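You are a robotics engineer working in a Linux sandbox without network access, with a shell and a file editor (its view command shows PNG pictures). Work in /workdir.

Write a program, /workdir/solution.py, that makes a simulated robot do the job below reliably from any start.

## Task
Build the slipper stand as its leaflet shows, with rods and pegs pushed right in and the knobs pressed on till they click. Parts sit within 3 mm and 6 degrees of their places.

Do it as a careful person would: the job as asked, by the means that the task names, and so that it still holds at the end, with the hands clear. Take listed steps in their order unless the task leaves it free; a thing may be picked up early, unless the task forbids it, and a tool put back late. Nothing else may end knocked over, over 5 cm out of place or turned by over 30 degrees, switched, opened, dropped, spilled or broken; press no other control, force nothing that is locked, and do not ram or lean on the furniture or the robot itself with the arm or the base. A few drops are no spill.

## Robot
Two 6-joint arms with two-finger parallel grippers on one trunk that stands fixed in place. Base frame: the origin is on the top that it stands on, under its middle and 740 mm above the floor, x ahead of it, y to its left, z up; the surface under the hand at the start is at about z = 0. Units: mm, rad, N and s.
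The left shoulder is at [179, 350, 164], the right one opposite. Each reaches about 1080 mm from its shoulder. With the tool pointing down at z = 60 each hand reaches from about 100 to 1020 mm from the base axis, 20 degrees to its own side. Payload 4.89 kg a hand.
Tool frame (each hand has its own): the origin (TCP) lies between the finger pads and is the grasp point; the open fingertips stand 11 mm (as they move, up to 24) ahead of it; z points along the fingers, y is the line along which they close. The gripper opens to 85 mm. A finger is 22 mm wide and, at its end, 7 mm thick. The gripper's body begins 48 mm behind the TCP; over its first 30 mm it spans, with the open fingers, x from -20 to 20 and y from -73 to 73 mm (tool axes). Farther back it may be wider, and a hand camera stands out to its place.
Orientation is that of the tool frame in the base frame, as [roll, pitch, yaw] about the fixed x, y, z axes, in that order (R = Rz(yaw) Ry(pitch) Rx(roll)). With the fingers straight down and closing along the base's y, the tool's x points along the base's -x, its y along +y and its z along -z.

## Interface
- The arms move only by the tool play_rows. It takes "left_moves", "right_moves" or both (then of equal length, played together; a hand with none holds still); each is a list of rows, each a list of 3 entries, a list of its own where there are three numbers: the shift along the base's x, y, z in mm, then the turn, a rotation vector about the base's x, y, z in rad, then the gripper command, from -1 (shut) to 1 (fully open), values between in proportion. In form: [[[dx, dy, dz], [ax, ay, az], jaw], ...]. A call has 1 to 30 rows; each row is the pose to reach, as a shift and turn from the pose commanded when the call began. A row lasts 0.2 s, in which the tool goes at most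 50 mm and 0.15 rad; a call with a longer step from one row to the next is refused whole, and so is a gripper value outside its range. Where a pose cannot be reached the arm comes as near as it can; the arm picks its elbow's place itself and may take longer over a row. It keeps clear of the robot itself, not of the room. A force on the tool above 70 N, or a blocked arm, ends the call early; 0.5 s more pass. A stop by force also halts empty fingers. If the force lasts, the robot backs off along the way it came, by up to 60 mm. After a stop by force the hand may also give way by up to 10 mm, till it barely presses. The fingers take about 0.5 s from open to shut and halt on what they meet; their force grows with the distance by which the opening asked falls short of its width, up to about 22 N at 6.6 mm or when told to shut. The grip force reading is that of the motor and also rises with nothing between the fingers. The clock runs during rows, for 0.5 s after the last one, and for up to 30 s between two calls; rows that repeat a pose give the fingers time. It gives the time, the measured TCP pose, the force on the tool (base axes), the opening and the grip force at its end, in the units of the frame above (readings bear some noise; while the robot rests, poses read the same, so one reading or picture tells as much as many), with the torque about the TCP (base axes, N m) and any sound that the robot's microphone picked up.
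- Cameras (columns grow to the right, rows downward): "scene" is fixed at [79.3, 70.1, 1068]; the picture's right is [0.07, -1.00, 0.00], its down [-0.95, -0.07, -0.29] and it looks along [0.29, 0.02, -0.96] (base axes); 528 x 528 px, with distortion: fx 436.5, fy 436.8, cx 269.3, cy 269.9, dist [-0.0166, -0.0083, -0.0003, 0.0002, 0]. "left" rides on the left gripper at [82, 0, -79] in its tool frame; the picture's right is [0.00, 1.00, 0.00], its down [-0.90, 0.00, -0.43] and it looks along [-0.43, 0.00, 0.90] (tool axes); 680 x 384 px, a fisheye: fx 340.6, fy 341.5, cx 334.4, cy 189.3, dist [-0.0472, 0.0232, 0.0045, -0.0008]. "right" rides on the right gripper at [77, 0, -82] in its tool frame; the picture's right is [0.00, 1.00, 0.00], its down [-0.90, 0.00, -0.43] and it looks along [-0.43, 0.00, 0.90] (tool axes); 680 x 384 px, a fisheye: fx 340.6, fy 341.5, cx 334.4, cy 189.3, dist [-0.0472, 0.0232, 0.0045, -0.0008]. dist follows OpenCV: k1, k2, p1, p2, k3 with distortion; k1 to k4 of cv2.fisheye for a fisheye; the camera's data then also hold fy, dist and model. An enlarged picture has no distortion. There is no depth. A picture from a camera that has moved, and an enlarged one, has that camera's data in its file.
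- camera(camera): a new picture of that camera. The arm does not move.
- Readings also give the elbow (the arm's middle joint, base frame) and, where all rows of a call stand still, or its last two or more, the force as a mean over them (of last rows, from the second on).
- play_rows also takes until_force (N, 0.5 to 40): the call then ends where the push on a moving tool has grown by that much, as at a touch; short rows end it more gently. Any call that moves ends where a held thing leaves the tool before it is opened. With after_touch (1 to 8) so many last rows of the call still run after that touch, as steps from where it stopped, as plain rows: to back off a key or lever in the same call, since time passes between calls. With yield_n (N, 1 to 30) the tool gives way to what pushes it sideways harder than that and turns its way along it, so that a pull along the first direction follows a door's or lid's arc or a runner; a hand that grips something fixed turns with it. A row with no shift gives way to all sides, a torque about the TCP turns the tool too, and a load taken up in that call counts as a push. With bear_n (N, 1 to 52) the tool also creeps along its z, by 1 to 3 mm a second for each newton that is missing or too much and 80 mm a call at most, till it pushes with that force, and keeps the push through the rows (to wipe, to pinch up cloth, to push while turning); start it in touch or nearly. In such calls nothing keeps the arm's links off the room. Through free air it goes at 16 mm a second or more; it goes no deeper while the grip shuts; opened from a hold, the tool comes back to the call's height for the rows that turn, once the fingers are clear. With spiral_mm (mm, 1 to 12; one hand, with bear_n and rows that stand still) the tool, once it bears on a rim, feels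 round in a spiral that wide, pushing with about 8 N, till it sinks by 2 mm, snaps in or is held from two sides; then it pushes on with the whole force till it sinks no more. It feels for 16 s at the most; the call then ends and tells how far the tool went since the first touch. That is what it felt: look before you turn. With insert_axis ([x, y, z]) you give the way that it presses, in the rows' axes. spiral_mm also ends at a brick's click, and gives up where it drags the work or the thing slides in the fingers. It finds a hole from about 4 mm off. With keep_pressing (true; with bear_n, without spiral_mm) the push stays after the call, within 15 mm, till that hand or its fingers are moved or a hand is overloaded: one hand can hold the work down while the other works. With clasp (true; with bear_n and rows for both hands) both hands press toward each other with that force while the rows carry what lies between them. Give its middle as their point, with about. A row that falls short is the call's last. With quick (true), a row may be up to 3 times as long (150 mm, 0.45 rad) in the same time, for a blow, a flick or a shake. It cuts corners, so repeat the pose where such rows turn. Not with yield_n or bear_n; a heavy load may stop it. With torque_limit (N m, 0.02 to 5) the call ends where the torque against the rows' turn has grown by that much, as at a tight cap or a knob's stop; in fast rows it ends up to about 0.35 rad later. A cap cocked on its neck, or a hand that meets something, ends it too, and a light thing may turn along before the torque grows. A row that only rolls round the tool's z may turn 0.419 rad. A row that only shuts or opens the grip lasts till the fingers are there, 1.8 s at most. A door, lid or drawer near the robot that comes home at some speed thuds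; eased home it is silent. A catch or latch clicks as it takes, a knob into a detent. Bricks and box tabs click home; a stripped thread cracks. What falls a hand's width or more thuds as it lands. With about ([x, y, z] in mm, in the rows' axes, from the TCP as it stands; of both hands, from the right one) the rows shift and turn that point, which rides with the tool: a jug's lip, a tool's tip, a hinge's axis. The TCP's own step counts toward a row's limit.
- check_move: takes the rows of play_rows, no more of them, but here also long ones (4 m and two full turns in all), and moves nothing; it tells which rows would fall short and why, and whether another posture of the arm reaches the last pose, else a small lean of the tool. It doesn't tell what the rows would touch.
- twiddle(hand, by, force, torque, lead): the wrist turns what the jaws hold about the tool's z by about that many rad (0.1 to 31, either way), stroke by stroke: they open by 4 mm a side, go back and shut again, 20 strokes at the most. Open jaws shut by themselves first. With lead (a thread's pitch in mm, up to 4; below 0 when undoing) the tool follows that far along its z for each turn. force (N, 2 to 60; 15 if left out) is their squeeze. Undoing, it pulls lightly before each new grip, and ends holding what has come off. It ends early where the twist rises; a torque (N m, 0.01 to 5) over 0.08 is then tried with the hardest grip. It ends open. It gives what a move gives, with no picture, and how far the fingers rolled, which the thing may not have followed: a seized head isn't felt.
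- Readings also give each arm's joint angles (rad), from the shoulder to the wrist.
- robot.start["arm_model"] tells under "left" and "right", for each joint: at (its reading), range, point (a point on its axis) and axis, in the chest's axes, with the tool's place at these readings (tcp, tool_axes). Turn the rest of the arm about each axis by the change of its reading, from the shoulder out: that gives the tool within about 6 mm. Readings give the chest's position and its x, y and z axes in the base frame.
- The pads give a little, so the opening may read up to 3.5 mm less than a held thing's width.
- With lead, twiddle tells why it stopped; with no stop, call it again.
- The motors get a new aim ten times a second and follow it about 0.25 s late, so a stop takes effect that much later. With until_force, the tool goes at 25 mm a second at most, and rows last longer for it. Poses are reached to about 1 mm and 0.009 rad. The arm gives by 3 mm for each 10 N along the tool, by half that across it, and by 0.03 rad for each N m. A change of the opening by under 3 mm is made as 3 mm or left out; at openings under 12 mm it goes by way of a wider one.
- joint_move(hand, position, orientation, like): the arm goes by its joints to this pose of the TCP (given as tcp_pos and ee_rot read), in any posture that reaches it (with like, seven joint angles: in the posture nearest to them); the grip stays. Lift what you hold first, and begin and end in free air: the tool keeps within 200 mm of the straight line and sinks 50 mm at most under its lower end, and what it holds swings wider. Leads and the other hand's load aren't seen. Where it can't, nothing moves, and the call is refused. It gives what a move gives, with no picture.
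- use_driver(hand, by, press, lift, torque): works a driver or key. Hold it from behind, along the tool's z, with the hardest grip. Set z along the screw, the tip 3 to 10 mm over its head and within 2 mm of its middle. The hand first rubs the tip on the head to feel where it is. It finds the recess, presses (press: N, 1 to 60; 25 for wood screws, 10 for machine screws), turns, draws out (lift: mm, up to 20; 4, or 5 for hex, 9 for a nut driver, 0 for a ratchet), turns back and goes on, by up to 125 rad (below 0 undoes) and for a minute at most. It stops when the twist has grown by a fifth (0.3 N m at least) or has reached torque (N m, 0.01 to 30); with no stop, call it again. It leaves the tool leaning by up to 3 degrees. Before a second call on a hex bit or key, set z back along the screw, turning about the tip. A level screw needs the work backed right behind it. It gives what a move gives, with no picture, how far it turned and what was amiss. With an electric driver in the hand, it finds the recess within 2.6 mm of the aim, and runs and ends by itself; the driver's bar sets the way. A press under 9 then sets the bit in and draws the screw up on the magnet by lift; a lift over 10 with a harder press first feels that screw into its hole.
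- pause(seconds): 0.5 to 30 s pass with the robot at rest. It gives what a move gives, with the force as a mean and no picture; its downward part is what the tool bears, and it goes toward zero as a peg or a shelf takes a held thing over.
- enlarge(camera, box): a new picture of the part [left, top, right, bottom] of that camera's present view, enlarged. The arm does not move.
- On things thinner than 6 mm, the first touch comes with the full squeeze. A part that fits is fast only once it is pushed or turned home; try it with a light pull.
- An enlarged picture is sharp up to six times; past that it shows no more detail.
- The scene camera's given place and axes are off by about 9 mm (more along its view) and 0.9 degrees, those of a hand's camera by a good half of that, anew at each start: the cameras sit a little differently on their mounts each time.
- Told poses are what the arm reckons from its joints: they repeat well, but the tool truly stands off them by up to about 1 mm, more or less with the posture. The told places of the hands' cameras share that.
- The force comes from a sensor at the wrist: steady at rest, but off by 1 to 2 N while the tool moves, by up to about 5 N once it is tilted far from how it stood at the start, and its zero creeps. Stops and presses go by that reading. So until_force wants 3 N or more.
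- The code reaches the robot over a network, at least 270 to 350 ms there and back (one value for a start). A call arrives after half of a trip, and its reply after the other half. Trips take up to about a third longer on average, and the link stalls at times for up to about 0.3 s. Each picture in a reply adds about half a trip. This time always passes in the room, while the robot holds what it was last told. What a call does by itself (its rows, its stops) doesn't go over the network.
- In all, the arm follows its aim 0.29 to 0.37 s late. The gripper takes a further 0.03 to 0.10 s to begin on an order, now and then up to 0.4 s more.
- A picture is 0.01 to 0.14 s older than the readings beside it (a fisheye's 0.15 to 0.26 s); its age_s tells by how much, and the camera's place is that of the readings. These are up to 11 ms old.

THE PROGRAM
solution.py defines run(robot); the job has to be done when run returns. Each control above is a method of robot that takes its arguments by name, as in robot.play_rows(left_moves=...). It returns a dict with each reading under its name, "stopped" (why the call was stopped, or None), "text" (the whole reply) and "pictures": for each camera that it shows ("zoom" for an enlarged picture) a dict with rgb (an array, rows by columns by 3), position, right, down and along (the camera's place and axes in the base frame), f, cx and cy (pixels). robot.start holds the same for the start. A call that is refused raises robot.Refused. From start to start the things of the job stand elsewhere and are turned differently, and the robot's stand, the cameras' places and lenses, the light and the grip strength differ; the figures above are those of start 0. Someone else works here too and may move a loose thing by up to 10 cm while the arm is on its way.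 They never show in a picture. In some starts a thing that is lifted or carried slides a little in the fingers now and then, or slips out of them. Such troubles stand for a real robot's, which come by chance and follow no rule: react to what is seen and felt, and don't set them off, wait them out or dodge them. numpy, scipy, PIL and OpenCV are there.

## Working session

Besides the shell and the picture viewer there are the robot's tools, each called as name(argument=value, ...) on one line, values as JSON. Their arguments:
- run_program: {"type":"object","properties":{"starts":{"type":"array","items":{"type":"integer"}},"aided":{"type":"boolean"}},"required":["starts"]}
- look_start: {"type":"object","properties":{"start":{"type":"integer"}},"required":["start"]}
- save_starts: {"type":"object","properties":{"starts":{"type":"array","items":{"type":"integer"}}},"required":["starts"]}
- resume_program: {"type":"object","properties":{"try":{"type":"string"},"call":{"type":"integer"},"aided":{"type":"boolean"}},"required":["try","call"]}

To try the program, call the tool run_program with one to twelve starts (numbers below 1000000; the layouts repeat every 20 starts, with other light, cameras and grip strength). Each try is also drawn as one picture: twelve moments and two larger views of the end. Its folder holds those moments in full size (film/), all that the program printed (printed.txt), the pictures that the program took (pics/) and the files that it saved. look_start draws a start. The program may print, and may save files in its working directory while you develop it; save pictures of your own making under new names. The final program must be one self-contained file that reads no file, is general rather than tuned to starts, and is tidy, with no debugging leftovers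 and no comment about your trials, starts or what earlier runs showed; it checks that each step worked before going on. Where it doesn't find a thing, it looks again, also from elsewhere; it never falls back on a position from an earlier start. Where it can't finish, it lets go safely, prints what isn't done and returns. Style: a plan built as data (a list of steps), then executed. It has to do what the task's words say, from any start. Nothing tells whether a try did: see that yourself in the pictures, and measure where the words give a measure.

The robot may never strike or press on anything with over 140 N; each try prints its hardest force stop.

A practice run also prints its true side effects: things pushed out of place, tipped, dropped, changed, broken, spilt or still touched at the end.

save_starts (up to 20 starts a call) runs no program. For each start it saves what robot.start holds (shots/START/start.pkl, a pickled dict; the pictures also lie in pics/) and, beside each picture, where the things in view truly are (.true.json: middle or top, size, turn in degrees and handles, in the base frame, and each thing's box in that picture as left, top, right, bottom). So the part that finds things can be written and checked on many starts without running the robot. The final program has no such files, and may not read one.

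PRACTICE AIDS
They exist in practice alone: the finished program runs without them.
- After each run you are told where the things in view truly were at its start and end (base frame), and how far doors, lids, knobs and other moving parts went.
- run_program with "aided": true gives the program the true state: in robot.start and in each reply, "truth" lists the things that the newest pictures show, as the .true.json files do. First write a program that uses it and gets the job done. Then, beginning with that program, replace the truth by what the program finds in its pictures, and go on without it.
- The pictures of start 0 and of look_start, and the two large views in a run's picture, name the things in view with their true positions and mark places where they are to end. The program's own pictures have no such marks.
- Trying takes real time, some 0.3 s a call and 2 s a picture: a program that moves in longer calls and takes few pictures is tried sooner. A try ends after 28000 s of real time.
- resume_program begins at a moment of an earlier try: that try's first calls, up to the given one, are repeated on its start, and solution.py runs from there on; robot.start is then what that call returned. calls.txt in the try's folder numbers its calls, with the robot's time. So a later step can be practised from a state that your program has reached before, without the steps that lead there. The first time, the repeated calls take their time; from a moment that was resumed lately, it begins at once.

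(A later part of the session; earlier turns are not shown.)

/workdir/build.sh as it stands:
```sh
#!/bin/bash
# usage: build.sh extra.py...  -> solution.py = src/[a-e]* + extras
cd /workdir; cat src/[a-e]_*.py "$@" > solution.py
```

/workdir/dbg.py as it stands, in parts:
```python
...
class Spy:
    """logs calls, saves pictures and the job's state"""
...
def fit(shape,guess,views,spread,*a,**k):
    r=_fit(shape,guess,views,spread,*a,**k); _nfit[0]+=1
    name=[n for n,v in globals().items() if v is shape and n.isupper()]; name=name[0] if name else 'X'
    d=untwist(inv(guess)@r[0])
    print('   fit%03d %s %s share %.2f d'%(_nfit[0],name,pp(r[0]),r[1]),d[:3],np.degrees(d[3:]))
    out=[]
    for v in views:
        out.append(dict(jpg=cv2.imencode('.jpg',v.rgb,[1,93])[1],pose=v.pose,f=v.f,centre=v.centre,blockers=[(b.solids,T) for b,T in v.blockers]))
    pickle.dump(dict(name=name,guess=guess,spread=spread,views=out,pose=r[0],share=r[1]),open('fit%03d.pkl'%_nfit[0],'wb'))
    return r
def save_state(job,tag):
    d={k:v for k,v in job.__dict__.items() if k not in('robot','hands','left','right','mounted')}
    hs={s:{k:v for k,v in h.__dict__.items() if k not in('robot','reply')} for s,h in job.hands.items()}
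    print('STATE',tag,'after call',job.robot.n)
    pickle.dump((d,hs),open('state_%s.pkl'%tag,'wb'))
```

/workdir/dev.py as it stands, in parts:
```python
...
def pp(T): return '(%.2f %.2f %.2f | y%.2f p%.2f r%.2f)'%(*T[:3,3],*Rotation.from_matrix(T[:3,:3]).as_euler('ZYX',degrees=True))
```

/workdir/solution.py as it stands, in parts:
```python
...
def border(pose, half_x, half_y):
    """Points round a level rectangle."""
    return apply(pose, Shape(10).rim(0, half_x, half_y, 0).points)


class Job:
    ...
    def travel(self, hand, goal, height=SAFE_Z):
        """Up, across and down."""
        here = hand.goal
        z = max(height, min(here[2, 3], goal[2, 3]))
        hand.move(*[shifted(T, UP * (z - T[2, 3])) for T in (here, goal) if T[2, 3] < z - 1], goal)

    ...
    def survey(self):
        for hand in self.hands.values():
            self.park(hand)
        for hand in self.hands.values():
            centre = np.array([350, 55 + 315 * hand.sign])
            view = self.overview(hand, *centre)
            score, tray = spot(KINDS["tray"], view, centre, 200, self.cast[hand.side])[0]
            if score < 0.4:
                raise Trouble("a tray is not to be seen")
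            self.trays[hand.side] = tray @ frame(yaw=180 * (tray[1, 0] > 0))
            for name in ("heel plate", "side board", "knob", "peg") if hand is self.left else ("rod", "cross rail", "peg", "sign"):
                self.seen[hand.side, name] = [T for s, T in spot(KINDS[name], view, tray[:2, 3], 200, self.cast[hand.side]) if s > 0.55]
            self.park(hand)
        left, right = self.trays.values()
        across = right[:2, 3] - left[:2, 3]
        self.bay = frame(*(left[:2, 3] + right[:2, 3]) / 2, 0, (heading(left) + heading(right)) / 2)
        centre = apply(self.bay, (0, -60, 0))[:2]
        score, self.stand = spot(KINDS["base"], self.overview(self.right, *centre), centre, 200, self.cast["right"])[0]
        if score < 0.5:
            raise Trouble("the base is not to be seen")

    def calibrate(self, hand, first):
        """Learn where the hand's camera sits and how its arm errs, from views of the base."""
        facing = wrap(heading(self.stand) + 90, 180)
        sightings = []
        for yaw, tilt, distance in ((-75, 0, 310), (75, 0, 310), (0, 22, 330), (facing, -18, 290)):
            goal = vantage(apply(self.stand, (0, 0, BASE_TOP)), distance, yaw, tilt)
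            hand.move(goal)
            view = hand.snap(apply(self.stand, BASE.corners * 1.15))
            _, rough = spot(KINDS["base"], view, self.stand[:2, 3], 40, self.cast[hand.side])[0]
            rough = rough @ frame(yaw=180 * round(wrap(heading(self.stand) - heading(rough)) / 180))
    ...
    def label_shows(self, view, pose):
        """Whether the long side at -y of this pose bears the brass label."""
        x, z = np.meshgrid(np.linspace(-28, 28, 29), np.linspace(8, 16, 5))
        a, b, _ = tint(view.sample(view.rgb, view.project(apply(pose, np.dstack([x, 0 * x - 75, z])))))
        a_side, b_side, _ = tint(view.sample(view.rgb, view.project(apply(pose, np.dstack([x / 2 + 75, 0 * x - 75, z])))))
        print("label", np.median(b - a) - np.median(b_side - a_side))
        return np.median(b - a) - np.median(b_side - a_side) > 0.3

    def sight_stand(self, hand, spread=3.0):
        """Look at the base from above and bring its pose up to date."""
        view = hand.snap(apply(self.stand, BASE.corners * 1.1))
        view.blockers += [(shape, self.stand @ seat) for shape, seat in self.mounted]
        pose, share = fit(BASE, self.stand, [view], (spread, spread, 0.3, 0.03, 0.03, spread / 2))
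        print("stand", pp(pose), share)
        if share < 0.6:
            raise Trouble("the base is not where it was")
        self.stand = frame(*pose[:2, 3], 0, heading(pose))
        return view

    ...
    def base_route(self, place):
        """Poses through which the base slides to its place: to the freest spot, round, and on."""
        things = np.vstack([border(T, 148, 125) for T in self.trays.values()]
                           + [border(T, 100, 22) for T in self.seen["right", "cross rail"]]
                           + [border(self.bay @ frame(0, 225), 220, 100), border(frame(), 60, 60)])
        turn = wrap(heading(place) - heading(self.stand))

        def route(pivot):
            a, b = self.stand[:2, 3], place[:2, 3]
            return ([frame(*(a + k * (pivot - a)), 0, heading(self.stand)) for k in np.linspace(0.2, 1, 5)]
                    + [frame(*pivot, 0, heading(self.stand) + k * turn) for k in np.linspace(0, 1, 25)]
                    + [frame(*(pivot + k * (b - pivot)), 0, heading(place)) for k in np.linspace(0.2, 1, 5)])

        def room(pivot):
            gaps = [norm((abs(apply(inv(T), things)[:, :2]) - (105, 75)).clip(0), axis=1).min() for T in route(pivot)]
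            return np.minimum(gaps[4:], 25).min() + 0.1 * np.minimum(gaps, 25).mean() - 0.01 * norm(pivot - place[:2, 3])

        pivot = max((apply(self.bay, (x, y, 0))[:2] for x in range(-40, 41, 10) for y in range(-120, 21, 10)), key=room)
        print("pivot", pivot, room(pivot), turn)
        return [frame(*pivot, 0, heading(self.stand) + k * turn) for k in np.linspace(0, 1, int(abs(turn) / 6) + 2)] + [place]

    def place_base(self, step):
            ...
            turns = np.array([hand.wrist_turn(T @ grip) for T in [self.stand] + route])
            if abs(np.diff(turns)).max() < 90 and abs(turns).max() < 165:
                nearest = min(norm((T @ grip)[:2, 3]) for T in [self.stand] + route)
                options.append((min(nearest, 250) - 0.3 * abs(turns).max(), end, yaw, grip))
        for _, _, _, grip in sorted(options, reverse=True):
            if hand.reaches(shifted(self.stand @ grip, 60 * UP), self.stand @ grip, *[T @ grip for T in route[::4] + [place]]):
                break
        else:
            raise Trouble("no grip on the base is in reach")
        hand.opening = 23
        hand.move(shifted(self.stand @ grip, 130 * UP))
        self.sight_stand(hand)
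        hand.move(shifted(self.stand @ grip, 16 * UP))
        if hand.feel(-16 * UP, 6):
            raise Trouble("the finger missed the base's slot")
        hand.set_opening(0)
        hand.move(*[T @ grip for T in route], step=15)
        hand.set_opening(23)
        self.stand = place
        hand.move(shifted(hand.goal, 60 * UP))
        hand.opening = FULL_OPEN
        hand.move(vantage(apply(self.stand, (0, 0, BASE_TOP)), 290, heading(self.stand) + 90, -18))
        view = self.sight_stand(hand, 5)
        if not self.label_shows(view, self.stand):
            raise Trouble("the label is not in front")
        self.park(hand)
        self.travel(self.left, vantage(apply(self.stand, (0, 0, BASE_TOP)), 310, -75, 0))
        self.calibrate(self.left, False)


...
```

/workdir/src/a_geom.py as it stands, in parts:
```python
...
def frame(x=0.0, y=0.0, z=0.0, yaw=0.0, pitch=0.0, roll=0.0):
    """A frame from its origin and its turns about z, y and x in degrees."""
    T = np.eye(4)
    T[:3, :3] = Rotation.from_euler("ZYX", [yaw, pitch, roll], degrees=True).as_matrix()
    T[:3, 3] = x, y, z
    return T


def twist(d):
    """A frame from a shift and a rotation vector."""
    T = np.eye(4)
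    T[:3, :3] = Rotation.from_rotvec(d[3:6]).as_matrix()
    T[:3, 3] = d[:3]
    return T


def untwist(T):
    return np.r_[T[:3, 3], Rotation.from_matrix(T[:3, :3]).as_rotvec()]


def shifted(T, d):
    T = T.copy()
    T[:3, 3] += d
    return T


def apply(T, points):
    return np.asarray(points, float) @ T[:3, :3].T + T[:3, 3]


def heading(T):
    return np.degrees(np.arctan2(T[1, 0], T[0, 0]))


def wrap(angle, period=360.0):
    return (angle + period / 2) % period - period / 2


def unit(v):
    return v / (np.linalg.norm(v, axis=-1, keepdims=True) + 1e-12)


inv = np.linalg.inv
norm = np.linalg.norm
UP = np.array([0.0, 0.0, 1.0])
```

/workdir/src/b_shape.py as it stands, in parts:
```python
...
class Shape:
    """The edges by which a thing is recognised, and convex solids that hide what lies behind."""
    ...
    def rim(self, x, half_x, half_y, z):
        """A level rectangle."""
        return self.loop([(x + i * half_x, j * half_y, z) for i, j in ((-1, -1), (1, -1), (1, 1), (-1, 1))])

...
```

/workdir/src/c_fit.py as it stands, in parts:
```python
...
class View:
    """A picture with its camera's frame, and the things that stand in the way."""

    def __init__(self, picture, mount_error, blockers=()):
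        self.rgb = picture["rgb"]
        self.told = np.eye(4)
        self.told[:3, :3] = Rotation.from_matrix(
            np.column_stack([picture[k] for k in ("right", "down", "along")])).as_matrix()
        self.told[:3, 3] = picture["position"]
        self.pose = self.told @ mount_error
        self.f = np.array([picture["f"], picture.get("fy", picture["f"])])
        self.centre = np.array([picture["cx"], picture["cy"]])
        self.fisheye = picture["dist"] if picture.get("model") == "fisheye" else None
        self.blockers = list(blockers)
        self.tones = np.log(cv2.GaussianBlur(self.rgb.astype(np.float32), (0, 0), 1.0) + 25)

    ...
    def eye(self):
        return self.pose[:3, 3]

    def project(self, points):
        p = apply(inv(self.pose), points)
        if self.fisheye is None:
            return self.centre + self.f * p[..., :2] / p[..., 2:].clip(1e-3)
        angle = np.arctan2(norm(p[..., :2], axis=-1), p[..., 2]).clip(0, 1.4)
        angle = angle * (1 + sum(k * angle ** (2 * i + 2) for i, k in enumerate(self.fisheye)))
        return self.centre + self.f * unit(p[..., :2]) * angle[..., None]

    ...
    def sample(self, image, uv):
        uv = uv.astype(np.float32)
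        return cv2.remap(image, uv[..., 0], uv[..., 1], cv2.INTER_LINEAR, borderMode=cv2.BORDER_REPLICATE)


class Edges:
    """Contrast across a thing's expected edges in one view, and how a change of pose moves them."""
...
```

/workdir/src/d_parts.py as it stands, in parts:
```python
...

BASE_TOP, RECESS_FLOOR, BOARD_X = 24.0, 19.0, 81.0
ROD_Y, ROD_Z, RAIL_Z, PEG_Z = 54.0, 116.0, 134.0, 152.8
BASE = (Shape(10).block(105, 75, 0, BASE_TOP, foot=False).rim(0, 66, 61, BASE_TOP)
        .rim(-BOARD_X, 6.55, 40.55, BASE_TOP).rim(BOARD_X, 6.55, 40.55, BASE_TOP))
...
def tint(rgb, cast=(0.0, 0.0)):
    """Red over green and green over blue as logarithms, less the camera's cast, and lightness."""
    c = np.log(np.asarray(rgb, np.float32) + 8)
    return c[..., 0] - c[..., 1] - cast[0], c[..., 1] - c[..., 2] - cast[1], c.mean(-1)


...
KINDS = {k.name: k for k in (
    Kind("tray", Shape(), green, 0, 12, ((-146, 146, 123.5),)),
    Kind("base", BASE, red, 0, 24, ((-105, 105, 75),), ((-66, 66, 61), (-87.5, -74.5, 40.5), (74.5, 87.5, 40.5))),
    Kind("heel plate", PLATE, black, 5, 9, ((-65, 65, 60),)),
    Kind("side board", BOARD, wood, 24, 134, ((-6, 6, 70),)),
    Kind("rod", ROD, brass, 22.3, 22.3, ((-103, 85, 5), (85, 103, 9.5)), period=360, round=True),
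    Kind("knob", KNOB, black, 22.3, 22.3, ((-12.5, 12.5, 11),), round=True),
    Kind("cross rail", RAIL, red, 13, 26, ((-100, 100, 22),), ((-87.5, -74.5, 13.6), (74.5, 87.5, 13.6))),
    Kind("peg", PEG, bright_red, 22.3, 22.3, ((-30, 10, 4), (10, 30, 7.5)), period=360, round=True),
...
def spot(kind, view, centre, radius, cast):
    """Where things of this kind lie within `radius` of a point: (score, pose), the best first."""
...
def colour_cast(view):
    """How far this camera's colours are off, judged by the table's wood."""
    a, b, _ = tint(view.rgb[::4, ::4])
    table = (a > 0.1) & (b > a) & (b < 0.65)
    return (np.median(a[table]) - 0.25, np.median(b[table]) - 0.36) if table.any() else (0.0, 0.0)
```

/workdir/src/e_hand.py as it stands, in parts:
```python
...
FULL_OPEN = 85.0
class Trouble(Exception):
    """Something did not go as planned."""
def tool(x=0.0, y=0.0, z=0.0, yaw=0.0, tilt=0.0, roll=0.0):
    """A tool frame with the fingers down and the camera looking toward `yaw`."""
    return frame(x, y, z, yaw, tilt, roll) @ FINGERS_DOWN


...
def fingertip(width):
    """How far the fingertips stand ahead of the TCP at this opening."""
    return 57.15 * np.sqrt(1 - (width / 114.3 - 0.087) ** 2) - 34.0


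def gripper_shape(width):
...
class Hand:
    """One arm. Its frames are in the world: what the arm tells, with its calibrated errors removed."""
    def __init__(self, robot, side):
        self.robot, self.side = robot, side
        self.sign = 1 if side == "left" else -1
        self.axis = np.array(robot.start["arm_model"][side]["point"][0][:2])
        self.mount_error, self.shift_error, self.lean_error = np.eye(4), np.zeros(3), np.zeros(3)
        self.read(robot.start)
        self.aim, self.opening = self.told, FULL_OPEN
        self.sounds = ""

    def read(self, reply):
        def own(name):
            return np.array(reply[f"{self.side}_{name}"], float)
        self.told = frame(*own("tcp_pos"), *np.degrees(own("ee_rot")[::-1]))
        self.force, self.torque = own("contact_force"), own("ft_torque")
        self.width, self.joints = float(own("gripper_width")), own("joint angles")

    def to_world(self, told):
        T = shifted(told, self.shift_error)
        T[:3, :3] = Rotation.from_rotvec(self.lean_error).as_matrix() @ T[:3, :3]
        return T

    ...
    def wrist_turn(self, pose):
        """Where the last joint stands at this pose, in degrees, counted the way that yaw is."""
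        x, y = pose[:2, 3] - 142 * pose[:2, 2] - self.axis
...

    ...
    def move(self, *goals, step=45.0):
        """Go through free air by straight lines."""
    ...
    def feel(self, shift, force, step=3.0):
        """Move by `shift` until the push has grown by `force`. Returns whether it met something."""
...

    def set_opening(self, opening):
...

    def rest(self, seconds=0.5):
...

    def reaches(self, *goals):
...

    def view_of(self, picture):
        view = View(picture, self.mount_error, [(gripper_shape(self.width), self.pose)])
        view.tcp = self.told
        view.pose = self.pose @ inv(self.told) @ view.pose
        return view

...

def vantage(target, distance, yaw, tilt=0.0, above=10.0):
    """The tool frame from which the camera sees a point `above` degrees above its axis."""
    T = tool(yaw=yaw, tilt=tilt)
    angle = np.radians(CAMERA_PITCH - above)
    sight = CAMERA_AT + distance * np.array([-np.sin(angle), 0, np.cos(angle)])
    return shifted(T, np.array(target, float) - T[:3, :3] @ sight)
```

View /tmp/m.png

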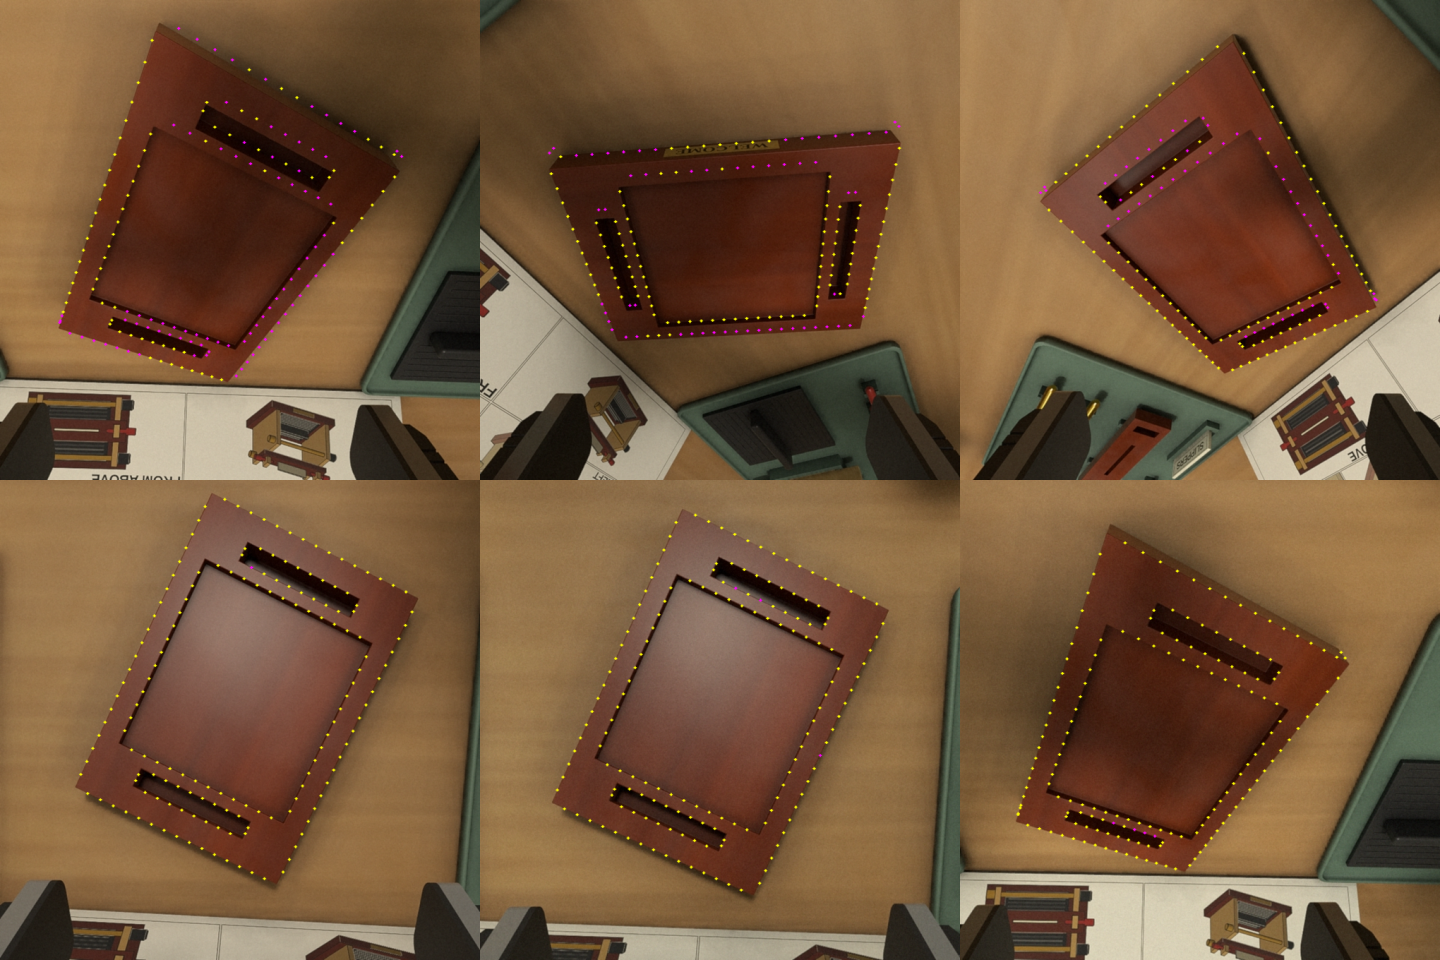

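```bash
cd /workdir; python - <<'EOF'
import re
s=open('src/d_parts.py').read()
s=s.replace("BASE_TOP, RECESS_FLOOR, BOARD_X = 24.0, 19.0, 81.0","BASE_TOP, RECESS_FLOOR, BOARD_X = 24.0, 18.0, 81.0")
open('src/d_parts.py','w').write(s)
s=open('src/e_hand.py').read()
s=s.replace("** 2) - 34.0","** 2) - 33.3")
s=s.replace('''        self.aim, self.opening = self.told, FULL_OPEN
        self.sounds = ""
''','''        self.aim, self.opening = self.told, FULL_OPEN
        self.lens = View(robot.start["pictures"][side], np.eye(4))
        self.mount = inv(self.told) @ self.lens.told
        self.load = None
''')
a=s.index('    def view_of(self'); b=s.index('def vantage')
s=s[:a]+'''    def camera_at(self, told):
        return self.to_world(told) @ self.mount @ self.mount_error

    def snap(self, points):
        """An enlarged picture of the part of the camera's view that holds these points."""
        self.lens.pose = self.camera_at(self.told)
        uv, size = self.lens.project(points), np.array(self.lens.rgb.shape[1::-1])
        low, high = (uv.min(0) - 8).clip(0, size - 40), (uv.max(0) + 8).clip(40, size)
        box = [int(v) for v in np.r_[low, np.maximum(high, low + 40)]]
        view = View(self.robot.enlarge(camera=self.side, box=box)["pictures"]["zoom"], np.eye(4),
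                    [(gripper_shape(self.width), self.pose)])
        view.tcp, view.aside = self.told, inv(self.told @ self.mount) @ view.told
        view.pose = self.camera_at(view.tcp) @ view.aside
        return view


'''+s[b:]
open('src/e_hand.py','w').write(s)
EOF
python - <<'EOF'
exec(open('/workdir/dev.py').read())
d=pickle.load(open('/workdir/runs/009_start0/cal.pkl','rb'))
for pic,told,j in d['right'][:4]:
    v=View(pic,np.eye(4)); print(pp(inv(told)@v.told),pic['f'],pic['cx'],pic['cy'])
st=pickle.load(open('/workdir/shots/0/start.pkl','rb'))
v=View(st['pictures']['right'],np.eye(4)); print(pp(inv(frame(*st['right_tcp_pos'],*np.degrees(st['right_ee_rot'][::-1])))@v.told))
print(st['arm_model']['right'])
EOF
```

```text
(76.36 -0.55 -81.25 | y90.10 p0.03 r-25.53) 641.7 313.5 472.2
(76.90 -0.92 -81.60 | y90.10 p0.11 r-25.41) 625.3 613.1 489.3
(76.60 -0.03 -81.20 | y90.12 p-0.23 r-25.41) 578.9 37.3 491.8
(76.60 -0.29 -81.13 | y90.06 p-0.05 r-25.54) 556.7 344.6 459.4
(76.70 -0.27 -81.20 | y90.10 p-0.00 r-25.40)
{'at': [0.25883, 0.23492, 0.0, 1.39696, 1.63153, 1.57045, 0.26075], 'range': [[-2.96706, 2.96706], [-1.65806, 1.95477], [0.0, 0.0], [0.03491, 2.86234], [-1.15192, 4.76475], [-2.96706, 2.96706], [-3.05433, 3.05433]], 'point': [[60.0, -420.0, 0.0], [24.7, -286.6, 0.0], [24.7, -286.6, 0.0], [153.9, -387.9, 413.4], [532.1, -287.8, 389.4], [499.6, -165.0, 389.4], [596.2, -139.4, 289.4]], 'axis': [[0.0, 0.0, 1.0], [-0.2559, 0.9667, 0.0], [0.0, 0.0, 0.0], [-0.2559, 0.9667, 0.0], [0.2559, -0.9667, 0.0], [-0.9667, -0.2559, 0.0004], [-0.0005, 0.0002, -1.0]], 'slides': [False, False, False, False, False, False, False], 'tcp': [596.2, -139.4, 147.3], 'tool_axes': [[-1.0, 0.0019, 0.0005], [0.0019, 1.0, 0.0002], [-0.0005, 0.0002, -1.0]]}
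```

```bash
cd /workdir; python - <<'EOF'
s=open('src/e_hand.py').read()
a=s.index('        view = View(self.robot.enlarge'); b=s.index('def vantage')
s=s[:a]+'''        view = View(self.robot.enlarge(camera=self.side, box=box)["pictures"]["zoom"])
        self.told = view.tcp = view.pose @ inv(self.mount)
        view.pose = self.camera_at(self.told)
        view.blockers.append((gripper_shape(self.width), self.pose))
        return view


'''+s[b:]
s=s.replace('View(robot.start["pictures"][side], np.eye(4))','View(robot.start["pictures"][side])').replace('inv(self.told) @ self.lens.told','inv(self.told) @ self.lens.pose')
open('src/e_hand.py','w').write(s)
s=open('src/c_fit.py').read()
a=s.index('    def __init__(self, picture, mount_error'); b=s.index('        self.f = np.array')
s=s[:a]+'''    def __init__(self, picture):
        self.rgb = picture["rgb"]
        self.pose = np.eye(4)
        self.pose[:3, :3] = Rotation.from_matrix(
            np.column_stack([picture[k] for k in ("right", "down", "along")])).as_matrix()
        self.pose[:3, 3] = picture["position"]
'''+s[b:]
s=s.replace("self.blockers = list(blockers)","self.blockers = []")
open('src/c_fit.py','w').write(s)
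EOF
cat > src/f_job.py <<'EOF'
# ---------------------------------------------------------------- the job

SAFE_Z = 260.0


def square(centre, half):
    return np.array(centre, float) + [(i * half, j * half, 0) for i in (-1, 1) for j in (-1, 1)]


def border(pose, half_x, half_y):
    """Points round a level rectangle."""
    return apply(pose, Shape(10).rim(0, half_x, half_y, 0).points)


def box_of(shape, pose, margin=8.0):
    """Corners of a box round a thing."""
    low, high = shape.corners.min(0) - margin, shape.corners.max(0) + margin
    return apply(pose, list(itertools.product(*zip(low, high))))


@dataclass(frozen=True)
class Hold:
    """How a kind of part is gripped: across its y, from above."""
    x: float          # where along it
    tips: float       # height of the fingertips in its frame
    width: float
    opening: float
    yaw: float        # 180 has the camera on its +x side
    rise: float       # how far it is lifted to come free


HOLDS = {
    "heel plate": Hold(0, 9, 12, 40, 180, 30),
    "side board": Hold(0, 114, 26, 50, 180, 40),
    "rod": Hold(96, -8, 19, 34, 180, 30),
    "knob": Hold(-3, -3, 22, 40, 0, 30),
    "cross rail": Hold(0, 1, 44, 60, 180, 30),
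    "peg": Hold(20, -1.3, 15, 30, 180, 30),
    "sign": Hold(0, 17, 4, 24, 180, 30)}


@dataclass(frozen=True, eq=False)
class Step:
    title: str
    kind: str
    side: str = "right"
    seat: np.ndarray = None    # where the part ends, in the stand's frame
    way: tuple = (0, 0, -1)    # along which it goes in
    depth: float = 0.0         # how far it goes in after it can first touch


class Job:
    def __init__(self, robot):
        self.robot = robot
        self.hands = {side: Hand(robot, side) for side in ("left", "right")}
        self.left, self.right = self.hands.values()
        self.cast, self.trays = {}, {}
        self.bay = self.stand = None
        self.obstacles = []
        self.mounted = []

    # ------------------------------------------------------------ getting about

    def travel(self, hand, goal, height=SAFE_Z):
        """Up, across and down."""
        here = hand.goal
        z = max(height, min(here[2, 3], goal[2, 3]))
        hand.move(*[shifted(T, UP * (z - T[2, 3])) for T in (here, goal) if T[2, 3] < z - 1], goal)

    def park(self, hand):
        y = self.trays[hand.side][1, 3] if hand.side in self.trays else hand.sign * 380
        goal = tool(380, hand.sign * max(abs(y), 330), 330, hand.sign * 0)
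        if hand.sign * (hand.goal[1, 3] - goal[1, 3]) < -30 or self.stand is None:
            self.travel(hand, goal, 330)

    def other(self, hand):
        return self.right if hand is self.left else self.left

    # ------------------------------------------------------------ finding things

    def snap(self, hand, points):
        view = hand.snap(points)
        view.blockers += [(KINDS[s.kind].shape, self.stand @ s.seat) for s in self.mounted]
        return view

    def overview(self, hand, x, y):
        self.travel(hand, vantage((x, y, 0), 520, 0, 14, 13), 330)
        view = hand.snap(square((x, y, 0), 195))
        self.cast.setdefault(hand.side, colour_cast(view))
        return view

    def survey(self):
        for hand in self.hands.values():
            self.park(hand)
        for hand in self.hands.values():
            centre = np.array([350, 55 + 315 * hand.sign])
            view = self.overview(hand, *centre)
            score, tray = spot(KINDS["tray"], view, centre, 200, self.cast[hand.side])[0]
            if score < 0.4:
                raise Trouble("a tray is not to be seen")
            self.trays[hand.side] = tray @ frame(yaw=180 * (tray[1, 0] > 0))
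            self.obstacles.append(border(tray, 148, 125))
            self.obstacles += [border(T, 100, 22) for s, T in
                               spot(KINDS["cross rail"], view, tray[:2, 3], 200, self.cast[hand.side]) if s > 0.55]
            self.park(hand)
        left, right = self.trays.values()
        self.bay = frame(*(left[:2, 3] + right[:2, 3]) / 2, 0, (heading(left) + heading(right)) / 2)
        centre = apply(self.bay, (0, -60, 0))[:2]
        score, self.stand = spot(KINDS["base"], self.overview(self.right, *centre), centre, 200, self.cast["right"])[0]
        if score < 0.5:
            raise Trouble("the base is not to be seen")

    def calibrate(self, hand):
        """Learn where the hand's camera sits and how its arm errs, from views of the base."""
        sightings = []
        for yaw, dx, dy in ((-85, 80, 0), (-85, -60, 0), (0, 0, 0), (85, -60, 0), (85, 80, 0)):
            hand.move(vantage(self.stand[:3, 3] + (dx, dy, BASE_TOP), 300, yaw))
            view = hand.snap(box_of(BASE, self.stand, 16))
            _, rough = spot(KINDS["base"], view, self.stand[:2, 3], 40, self.cast[hand.side])[0]
            rough = rough @ frame(yaw=180 * round(wrap(heading(self.stand) - heading(rough)) / 180))
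            pose, share = max((fit(BASE, shifted(rough, unit(rough[:3, 3] - view.eye) * far), [view], (2, 2, 4, 0.6, 0.6, 1))
                               for far in (-7, 7)), key=lambda found: found[1])
            if share < 0.7:
                raise Trouble("the base is not to be seen")
            edges = Edges(view, BASE, pose, 3)
            sightings.append((view, edges, *edges.nearest(0.7)))

        def misses(p):
            hand.mount_error, hand.lean_error = twist(p[:6]), np.r_[p[6:8], 0]
            base, out = frame(p[8], p[9], 0, p[10]), [p[6:8] * 200]
            for view, edges, offset, weight in sightings:
                expected = apply(view.pose @ inv(hand.camera_at(view.tcp)) @ base, edges.points)
                out.append(np.sqrt(weight) * (((expected - edges.world) * edges.across).sum(1) - offset))
            return np.concatenate(out)

        hand.shift_error = np.zeros(3)
        solution = least_squares(misses, np.r_[np.zeros(8), self.stand[:2, 3], heading(self.stand)],
                                 loss="soft_l1", f_scale=0.2, x_scale="jac")
        misses(solution.x)
        log("cal", hand.side, solution.x[:3], np.degrees(solution.x[3:8]), solution.x[8:], np.sqrt(np.mean(solution.fun ** 2)))
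        return frame(*solution.x[8:10], 0, solution.x[10])

    def label_shows(self, hand, pose):
        """Whether the long side at -y of this pose bears the brass label."""
        hand.move(vantage(apply(pose, (0, -20, BASE_TOP)), 290, heading(pose) + 90, -15))
        view = hand.snap(box_of(BASE, pose))
        x, z = np.meshgrid(np.linspace(-28, 28, 29), np.linspace(8, 16, 5))
        a, b, _ = tint(view.sample(view.rgb, view.project(apply(pose, np.dstack([x, 0 * x - 75, z])))))
        a_side, b_side, _ = tint(view.sample(view.rgb, view.project(apply(pose, np.dstack([x / 2 + 75, 0 * x - 75, z])))))
        log("label", np.median(b - a) - np.median(b_side - a_side))
        return np.median(b - a) - np.median(b_side - a_side) > 0.22

    def sight_stand(self, hand, spread=3.0, blockers=()):
        """Look at the base and bring its pose up to date."""
        view = self.snap(hand, box_of(BASE, self.stand))
        view.blockers += blockers
        pose, share = fit(BASE, self.stand, [view], (spread, spread, 0.3, 0.03, 0.03, spread / 2))
        if share < 0.6:
            raise Trouble("the base is not where it was")
        self.stand = frame(*pose[:2, 3], 0, heading(pose))

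    # ------------------------------------------------------------ step 1: the base

    def base_route(self, place):
        """Poses through which the base slides to its place: to the freest spot, round, and on."""
        things = np.vstack(self.obstacles + [border(self.bay @ frame(0, 225), 220, 100), border(frame(), 60, 60)])
        turn = wrap(heading(place) - heading(self.stand))

        def route(pivot):
            a, b = self.stand[:2, 3], place[:2, 3]
            return ([frame(*(a + k * (pivot - a)), 0, heading(self.stand)) for k in np.linspace(0.2, 1, 5)]
                    + [frame(*pivot, 0, heading(self.stand) + k * turn) for k in np.linspace(0, 1, 25)]
                    + [frame(*(pivot + k * (b - pivot)), 0, heading(place)) for k in np.linspace(0.2, 1, 5)])

        def room(pivot):
            gaps = [norm((abs(apply(inv(T), things)[:, :2]) - (105, 75)).clip(0), axis=1).min() for T in route(pivot)]
            return np.minimum(gaps[4:], 25).min() + 0.1 * np.minimum(gaps, 25).mean() - 0.01 * norm(pivot - place[:2, 3])

        pivot = max((apply(self.bay, (x, y, 0))[:2] for x in range(-40, 41, 10) for y in range(-120, 21, 10)), key=room)
        log("pivot", pivot, room(pivot), turn)
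        return [frame(*pivot, 0, heading(self.stand) + k * turn) for k in np.linspace(0, 1, int(abs(turn) / 6) + 2)] + [place]

    def place_base(self, step):
        hand = self.right
        self.stand = self.calibrate(hand)
        self.stand = self.stand @ frame(yaw=180 * (self.stand[1, 0] > 0))
        self.stand = self.stand @ frame(yaw=180 * (not self.label_shows(hand, self.stand)))
        place = self.bay @ frame(0, 15)
        route = self.base_route(place)
        options = []
        for end, yaw in itertools.product((1, -1), (90, -90)):
            grip = tool(end * 96.3, 0, BASE_TOP - 5 + fingertip(17.5), yaw)
            turns = np.array([hand.wrist_turn(T @ grip) for T in [self.stand] + route])
            if abs(np.diff(turns)).max() < 90 and abs(turns).max() < 165:
                nearest = min(norm((T @ grip)[:2, 3]) for T in [self.stand] + route)
                options.append((min(nearest, 250) - 0.3 * abs(turns).max(), end, yaw, grip))
        for _, _, _, grip in sorted(options, reverse=True):
            if hand.reaches(shifted(self.stand @ grip, 60 * UP), self.stand @ grip, *[T @ grip for T in route[::4] + [place]]):
                break
        else:
            raise Trouble("no grip on the base is in reach")
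        hand.opening = 22
        hand.move(shifted(self.stand @ grip, 130 * UP))
        self.sight_stand(hand)
        hand.move(shifted(self.stand @ grip, 12 * UP))
        if hand.feel(-12 * UP, 6) and hand.pose[2, 3] > grip[2, 3] + 2:
            raise Trouble("the finger missed the base's slot")
        hand.set_opening(0)
        hand.move(*[T @ grip for T in route], step=15)
        hand.set_opening(22)
        self.stand = place
        hand.move(shifted(hand.goal, 60 * UP))
        hand.opening = FULL_OPEN
        hand.move(vantage(apply(self.stand, (0, 0, BASE_TOP)), 300, heading(self.stand) + 90))
        self.sight_stand(hand, 5)
        if not self.label_shows(hand, self.stand):
            raise Trouble("the label is not in front")
        self.park(hand)
        self.travel(self.left, vantage(apply(self.stand, (0, 0, BASE_TOP)), 300, -85))
        seen = self.calibrate(self.left)
        self.left.shift_error = self.stand[:3, 3] - seen[:3, 3]

    # ------------------------------------------------------------ fetching a part

    def grip_for(self, hand, kind, pose, lean=0.0, flip=0.0):
        hold = HOLDS[kind.name]
        return frame(roll=lean) @ tool(hold.x, 0, hold.tips + fingertip(hold.width), hold.yaw + flip)

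    def find(self, hand, kind):
        centre = self.trays[hand.side][:2, 3]
        found = spot(kind, self.overview(hand, *centre), centre, 200, self.cast[hand.side])
        log("found", kind.name, [(round(s, 2), pp(T)) for s, T in found if s > 0.3])
        found = [T for s, T in found if s > max(0.45, found[0][0] - 0.2) and apply(inv(self.bay), T[:3, 3])[1] < 160]
        if not found:
            raise Trouble(f"no {kind.name} is to be seen")
        pose = min(found, key=lambda T: hand.sign * T[1, 3])
        if kind.period == 180:
            pose = pose @ frame(yaw=180 * (pose[1, 0] > 0))
        return pose

    def fetch(self, hand, kind):
        hold = HOLDS[kind.name]
        pose = self.find(hand, kind)
        for lean in (0, 15, -15, 25, -25, 38, -38) if kind.round else (0,):
            grip = self.grip_for(hand, kind, pose, lean)
            if hand.reaches(shifted(pose @ grip, 120 * UP), pose @ grip):
                break
        else:
            raise Trouble(f"the {kind.name} is out of reach")
        hand.opening = hold.opening
        views = []
        for back, spread in ((130, (4, 4, 1, 0.3, 0.3, 4)), (45, (1.5, 1.5, 1, 0.5, 0.5, 1.5))):
            hand.move(pose @ grip @ frame(z=-back))
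            views.append(hand.snap(box_of(kind.shape, pose, 15)))
            pose, share = fit(kind.shape, pose, views, spread)
            if share < 0.4:
                raise Trouble(f"the {kind.name} is not where it was")
        pose = frame(*pose[:3, 3], heading(pose))
        hand.move(pose @ grip @ frame(z=-28))
        if hand.feel(28 * (pose @ grip)[:3, 2], 5, 5):
            log("touched early", untwist(inv(pose @ grip) @ hand.pose))
        hand.set_opening(0)
        log("width", hand.width, "force", hand.force)
        hand.load = inv(hand.pose) @ pose
        hand.move(shifted(hand.goal, hold.rise * UP), step=10)
        hand.rest()
        log("width", hand.width, "force", hand.force, hand.torque)
        if abs(hand.width - hold.width) > 4:
            raise Trouble(f"the {kind.name} is not in the hand")
        self.sight_load(hand, kind)

    def sight_load(self, hand, kind, spread=(1.5, 0.5, 1.5, 0.3, 2, 0.5)):
        view = self.snap(hand, box_of(kind.shape, hand.pose @ hand.load))
        pose, share = fit(kind.shape, hand.pose @ hand.load, [view], spread)
        hand.load = inv(hand.pose) @ pose
        log("load", pp(hand.load))

    def mount(self, step):
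        hand, kind = self.hands[step.side], KINDS[step.kind]
        self.park(self.other(hand))
        self.fetch(hand, kind)
        way = self.stand[:3, :3] @ step.way
        hover = lambda back: shifted(self.stand @ step.seat, -way * (step.depth + back)) @ inv(hand.load)
        self.travel(hand, hover(40), 230)
        self.sight_load(hand, kind)
        self.sight_stand(hand, 2, [(kind.shape, hand.pose @ hand.load)])
        hand.move(hover(6))
        self.sight_load(hand, kind)
        self.sight_stand(hand, 1, [(kind.shape, hand.pose @ hand.load)])
        hand.move(hover(4))
        log("part", pp(inv(self.stand) @ hand.pose @ hand.load))
        hand.feel(way * (step.depth + 8), 6, 3)
        log("part", pp(inv(self.stand) @ hand.pose @ hand.load))
        hand.set_opening(HOLDS[step.kind].opening)
        hand.move(shifted(hand.goal, 60 * UP))
        self.sight_stand(hand, 1, [(kind.shape, self.stand @ step.seat)])
        fit(kind.shape, self.stand @ step.seat, [hand.snap(box_of(kind.shape, self.stand @ step.seat))], (1.5, 1.5, 1.5, 1, 1, 1))
        self.mounted.append(step)


PLAN = [
    Step("base, label to the front", "base"),
    Step("heel plate", "heel plate", "left", frame(z=RECESS_FLOOR), depth=6),
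    Step("right side board", "side board", "left", frame(BOARD_X, 0, BASE_TOP), depth=18),
    Step("left side board", "side board", "left", frame(-BOARD_X, 0, BASE_TOP), depth=18),
]

EOF
python - <<'EOF'
s=open('/workdir/dbg.py').read()
s=s.replace("        out.append(dict(jpg","        out.append(dict(jpg")
s+='''
def log(*a): print(*a)
def load_state(robot,path):
    d,hs=pickle.load(open(path,'rb'))
    job=Job.__new__(Job); job.__dict__.update(d); job.robot=robot; job.hands={}
    for s,v in hs.items():
        h=Hand.__new__(Hand); h.__dict__.update(v); h.robot=robot; job.hands[s]=h
        L=View.__new__(View); L.__dict__.update(v['lens']); h.lens=L
    job.left,job.right=job.hands['left'],job.hands['right']
    job.mounted=[PLAN[i] for i in d['mounted_i']]
    return job
def save_state(job,tag):
    d={k:v for k,v in job.__dict__.items() if k not in('robot','hands','left','right','mounted')}
    d['mounted_i']=[PLAN.index(s) for s in job.mounted]
    hs={s:{k:(v if k!='lens' else {a:b for a,b in v.__dict__.items() if a!='tones'}) for k,v in h.__dict__.items() if k not in('robot','reply')} for s,h in job.hands.items()}
    print('STATE',tag,'after call',job.robot.n)
    pickle.dump((d,hs),open('state_%s.pkl'%tag,'wb'))
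'''
a=s.index('def save_state'); b=s.index('def log(')
s=s[:a]+s[b:]
open('/workdir/dbg.py','w').write(s)
EOF
cat > x2.py <<'EOF'
def run(robot):
    import traceback
    job=Job(Spy(robot))
    try:
        job.survey()
        for i,step in enumerate(PLAN):
            print('=== step',i,step.title)
            (job.place_base if step.kind=='base' else job.mount)(step)
            save_state(job,str(i))
    except Exception: print(traceback.format_exc()[-900:])
EOF
./build.sh src/f_job.py dbg.py x2.py
```

```text
(no output)
```

run_program(starts=[0])

```text
start 0: the program ran to its end; ended at 62 s after 33 calls; force stops 0; side effects: none; picture: runs/010_start0/film.png
truly, at the start (base frame, mm): slipper stand base middle [355.0, 124.0, 12.0], turned -25.0 degrees; heel plate middle [436.0, 367.0, 20.0], turned -93.0 degrees; cross rail middle [388.0, -201.0, 20.0], turned -93.0 degrees; slipper sign middle [460.0, -145.0, 22.0], turned -93.0 degrees; side board middle [439.0, 539.0, 86.0], turned -93.0 degrees; brass rod middle [277.0, -199.0, 22.0], turned -3.0 degrees; locking peg middle [310.0, 353.0, 22.0], turned 178.0 degrees; side board middle [436.0, 479.0, 86.0], turned -93.0 degrees; brass rod middle [322.0, -201.0, 22.0], turned -3.0 degrees; locking peg middle [454.0, -285.0, 22.0], turned -174.0 degrees; rod knob middle [319.0, 515.0, 22.0], turned -2.0 degrees; rod knob middle [316.0, 445.0, 22.0], turned -2.0 degrees; slipper stand leaflet middle [606.0, 104.0, 133.0], turned -93.0 degrees; board tray middle [399.0, 429.0, 11.0], turned -93.0 degrees; rod tray middle [369.0, -201.0, 10.0], turned -93.0 degrees
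truly, at the end (base frame, mm): slipper stand base middle [265.0, 151.0, 12.0], turned -24.0 degrees; heel plate middle [436.0, 367.0, 20.0], turned -93.0 degrees; cross rail middle [388.0, -201.0, 20.0], turned -93.0 degrees; slipper sign middle [460.0, -145.0, 22.0], turned -93.0 degrees; side board middle [439.0, 539.0, 86.0], turned -93.0 degrees; brass rod middle [277.0, -199.0, 22.0], turned -3.0 degrees; locking peg middle [310.0, 353.0, 22.0], turned 178.0 degrees; side board middle [436.0, 479.0, 86.0], turned -93.0 degrees; brass rod middle [322.0, -201.0, 22.0], turned -3.0 degrees; locking peg middle [454.0, -285.0, 22.0], turned -174.0 degrees; rod knob middle [319.0, 515.0, 22.0], turned -2.0 degrees; rod knob middle [316.0, 445.0, 22.0], turned -2.0 degrees; slipper stand leaflet middle [606.0, 104.0, 133.0], turned -93.0 degrees; board tray middle [399.0, 429.0, 11.0], turned -93.0 degrees; rod tray middle [369.0, -201.0, 10.0], turned -93.0 degrees
.1] M [0.03, -0.03, 0.0] w 85.1 0.0 
   fit005 BASE (356.0 117.8 -10.0|y154.6 p-0.1 r0.6) share 1.00 d [ -3.1   -2.17 -16.75] [ 0.64 -0.08 -0.79]
   fit006 BASE (356.0 117.8 -10.1|y154.6 p-0.0 r0.6) share 0.99 d [ 0.14 -0.7  -3.32] [ 0.59 -0.05 -0.78]
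   #17 r n11  [290.1, 113.4, 232.4] F [0.4, -0.3, -0.1] M [0.03, 0.07, 0.0] w 85.1 0.1 
   fit007 BASE (359.6 122.6 -9.5|y154.6 p0.6 r0.2) share 0.96 d [ -0.66  -6.03 -16.08] [ 0.25  0.63 -0.82]
   fit008 BASE (359.6 122.6 -9.5|y154.6 p0.6 r0.2) share 0.96 d [ 0.75 -1.57 -2.95] [ 0.24  0.63 -0.83]
   #19 r n4  [429.8, 113.8, 232.6] F [-0.3, -0.2, -0.6] M [0.0, -0.06, 0.0] w 85.1 0.0 
   fit009 BASE (359.5 122.3 -10.3|y154.6 p0.7 r0.2) share 0.97 d [  4.79  -1.09 -16.94] [ 0.21  0.69 -0.84]
   fit010 BASE (359.5 122.4 -10.4|y154.6 p0.6 r0.2) share 0.96 d [ 0.98  1.08 -3.78] [ 0.19  0.63 -0.84]
cal right [ 1.37  1.48 -9.49] [-0.41  0.5   0.26  0.06 -0.07] [355.33 122.69 154.58] 0.16696076036805801
   #21 r n5  [324.4, 57.5, 215.4] F [1.2, -0.6, 0.1] M [0.04, 0.19, 0.04] w 85.1 0.2 
label 0.4000256
pivot [346.04 111.57] 27.041397622881583 -67.57840420248544
   #24 r n3  [442.5, 81.0, 173.1] F [-0.4, -0.2, 0.1] M [0.01, -0.08, -0.01] w 22.0 0.1 
   fit011 BASE (355.2 122.6 0.2|y-25.4 p-0.0 r0.0) share 0.99 d [-0.11 -0.1   0.2 ] [ 0.01 -0.   -0.01]
   #26 r n3  [441.7, 81.3, 54.7] F [0.4, -0.3, 0.1] M [0.03, 0.04, 0.02] w 22.0 0.1 
   #27 r n4 {'until_force': 6} [442.1, 81.4, 43.1] F [0.0, -0.2, 0.1] M [-0.01, 0.0, 0.0] w 22.0 0.0 
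   #28 r n3  [442.1, 81.4, 43.1] F [0.0, -0.1, 0.1] M [-0.03, -0.01, 0.0] w 0.0 17.8 
   #29 r n17  [385.8, 13.0, 42.9] F [-0.4, -0.1, -0.2] M [-0.01, -0.07, -0.01] w 0.0 17.6 
   #30 r n3  [385.8, 13.1, 42.8] F [-0.6, -0.2, -0.4] M [0.0, -0.08, -0.01] w 22.0 0.1 
   #31 r n2  [385.7, 12.9, 102.5] F [0.1, -0.3, -0.3] M [0.02, 0.01, -0.02] w 22.0 0.1 
   #32 r n4  [387.8, 109.4, 232.4] F [0.1, -0.6, -0.6] M [0.07, -0.01, -0.01] w 85.1 0.0 
   fit012 BASE (400.4 109.6 0.0|y-92.0 p-0.0 r-0.0) share 0.09 d [-0.89  9.35  0.  ] [-0.   -0.    1.03]
Traceback (most recent call last):
  File "solution.py", line 947, in run
    (job.place_base if step.kind=='base' else job.mount)(step)
    ~~~~~~~~~~~~~~~~~~~~~~~~~~~~~~~~~~~~~~~~~~~~~~~~~~~~^^^^^^
  File "solution.py", line 803, in place_base
    self.sight_stand(hand, 5)
    ~~~~~~~~~~~~~~~~^^^^^^^^^
  File "solution.py", line 747, in sight_stand
    raise Trouble("the base is not where it was")
<run_path>.Trouble: the base is not where it was
```

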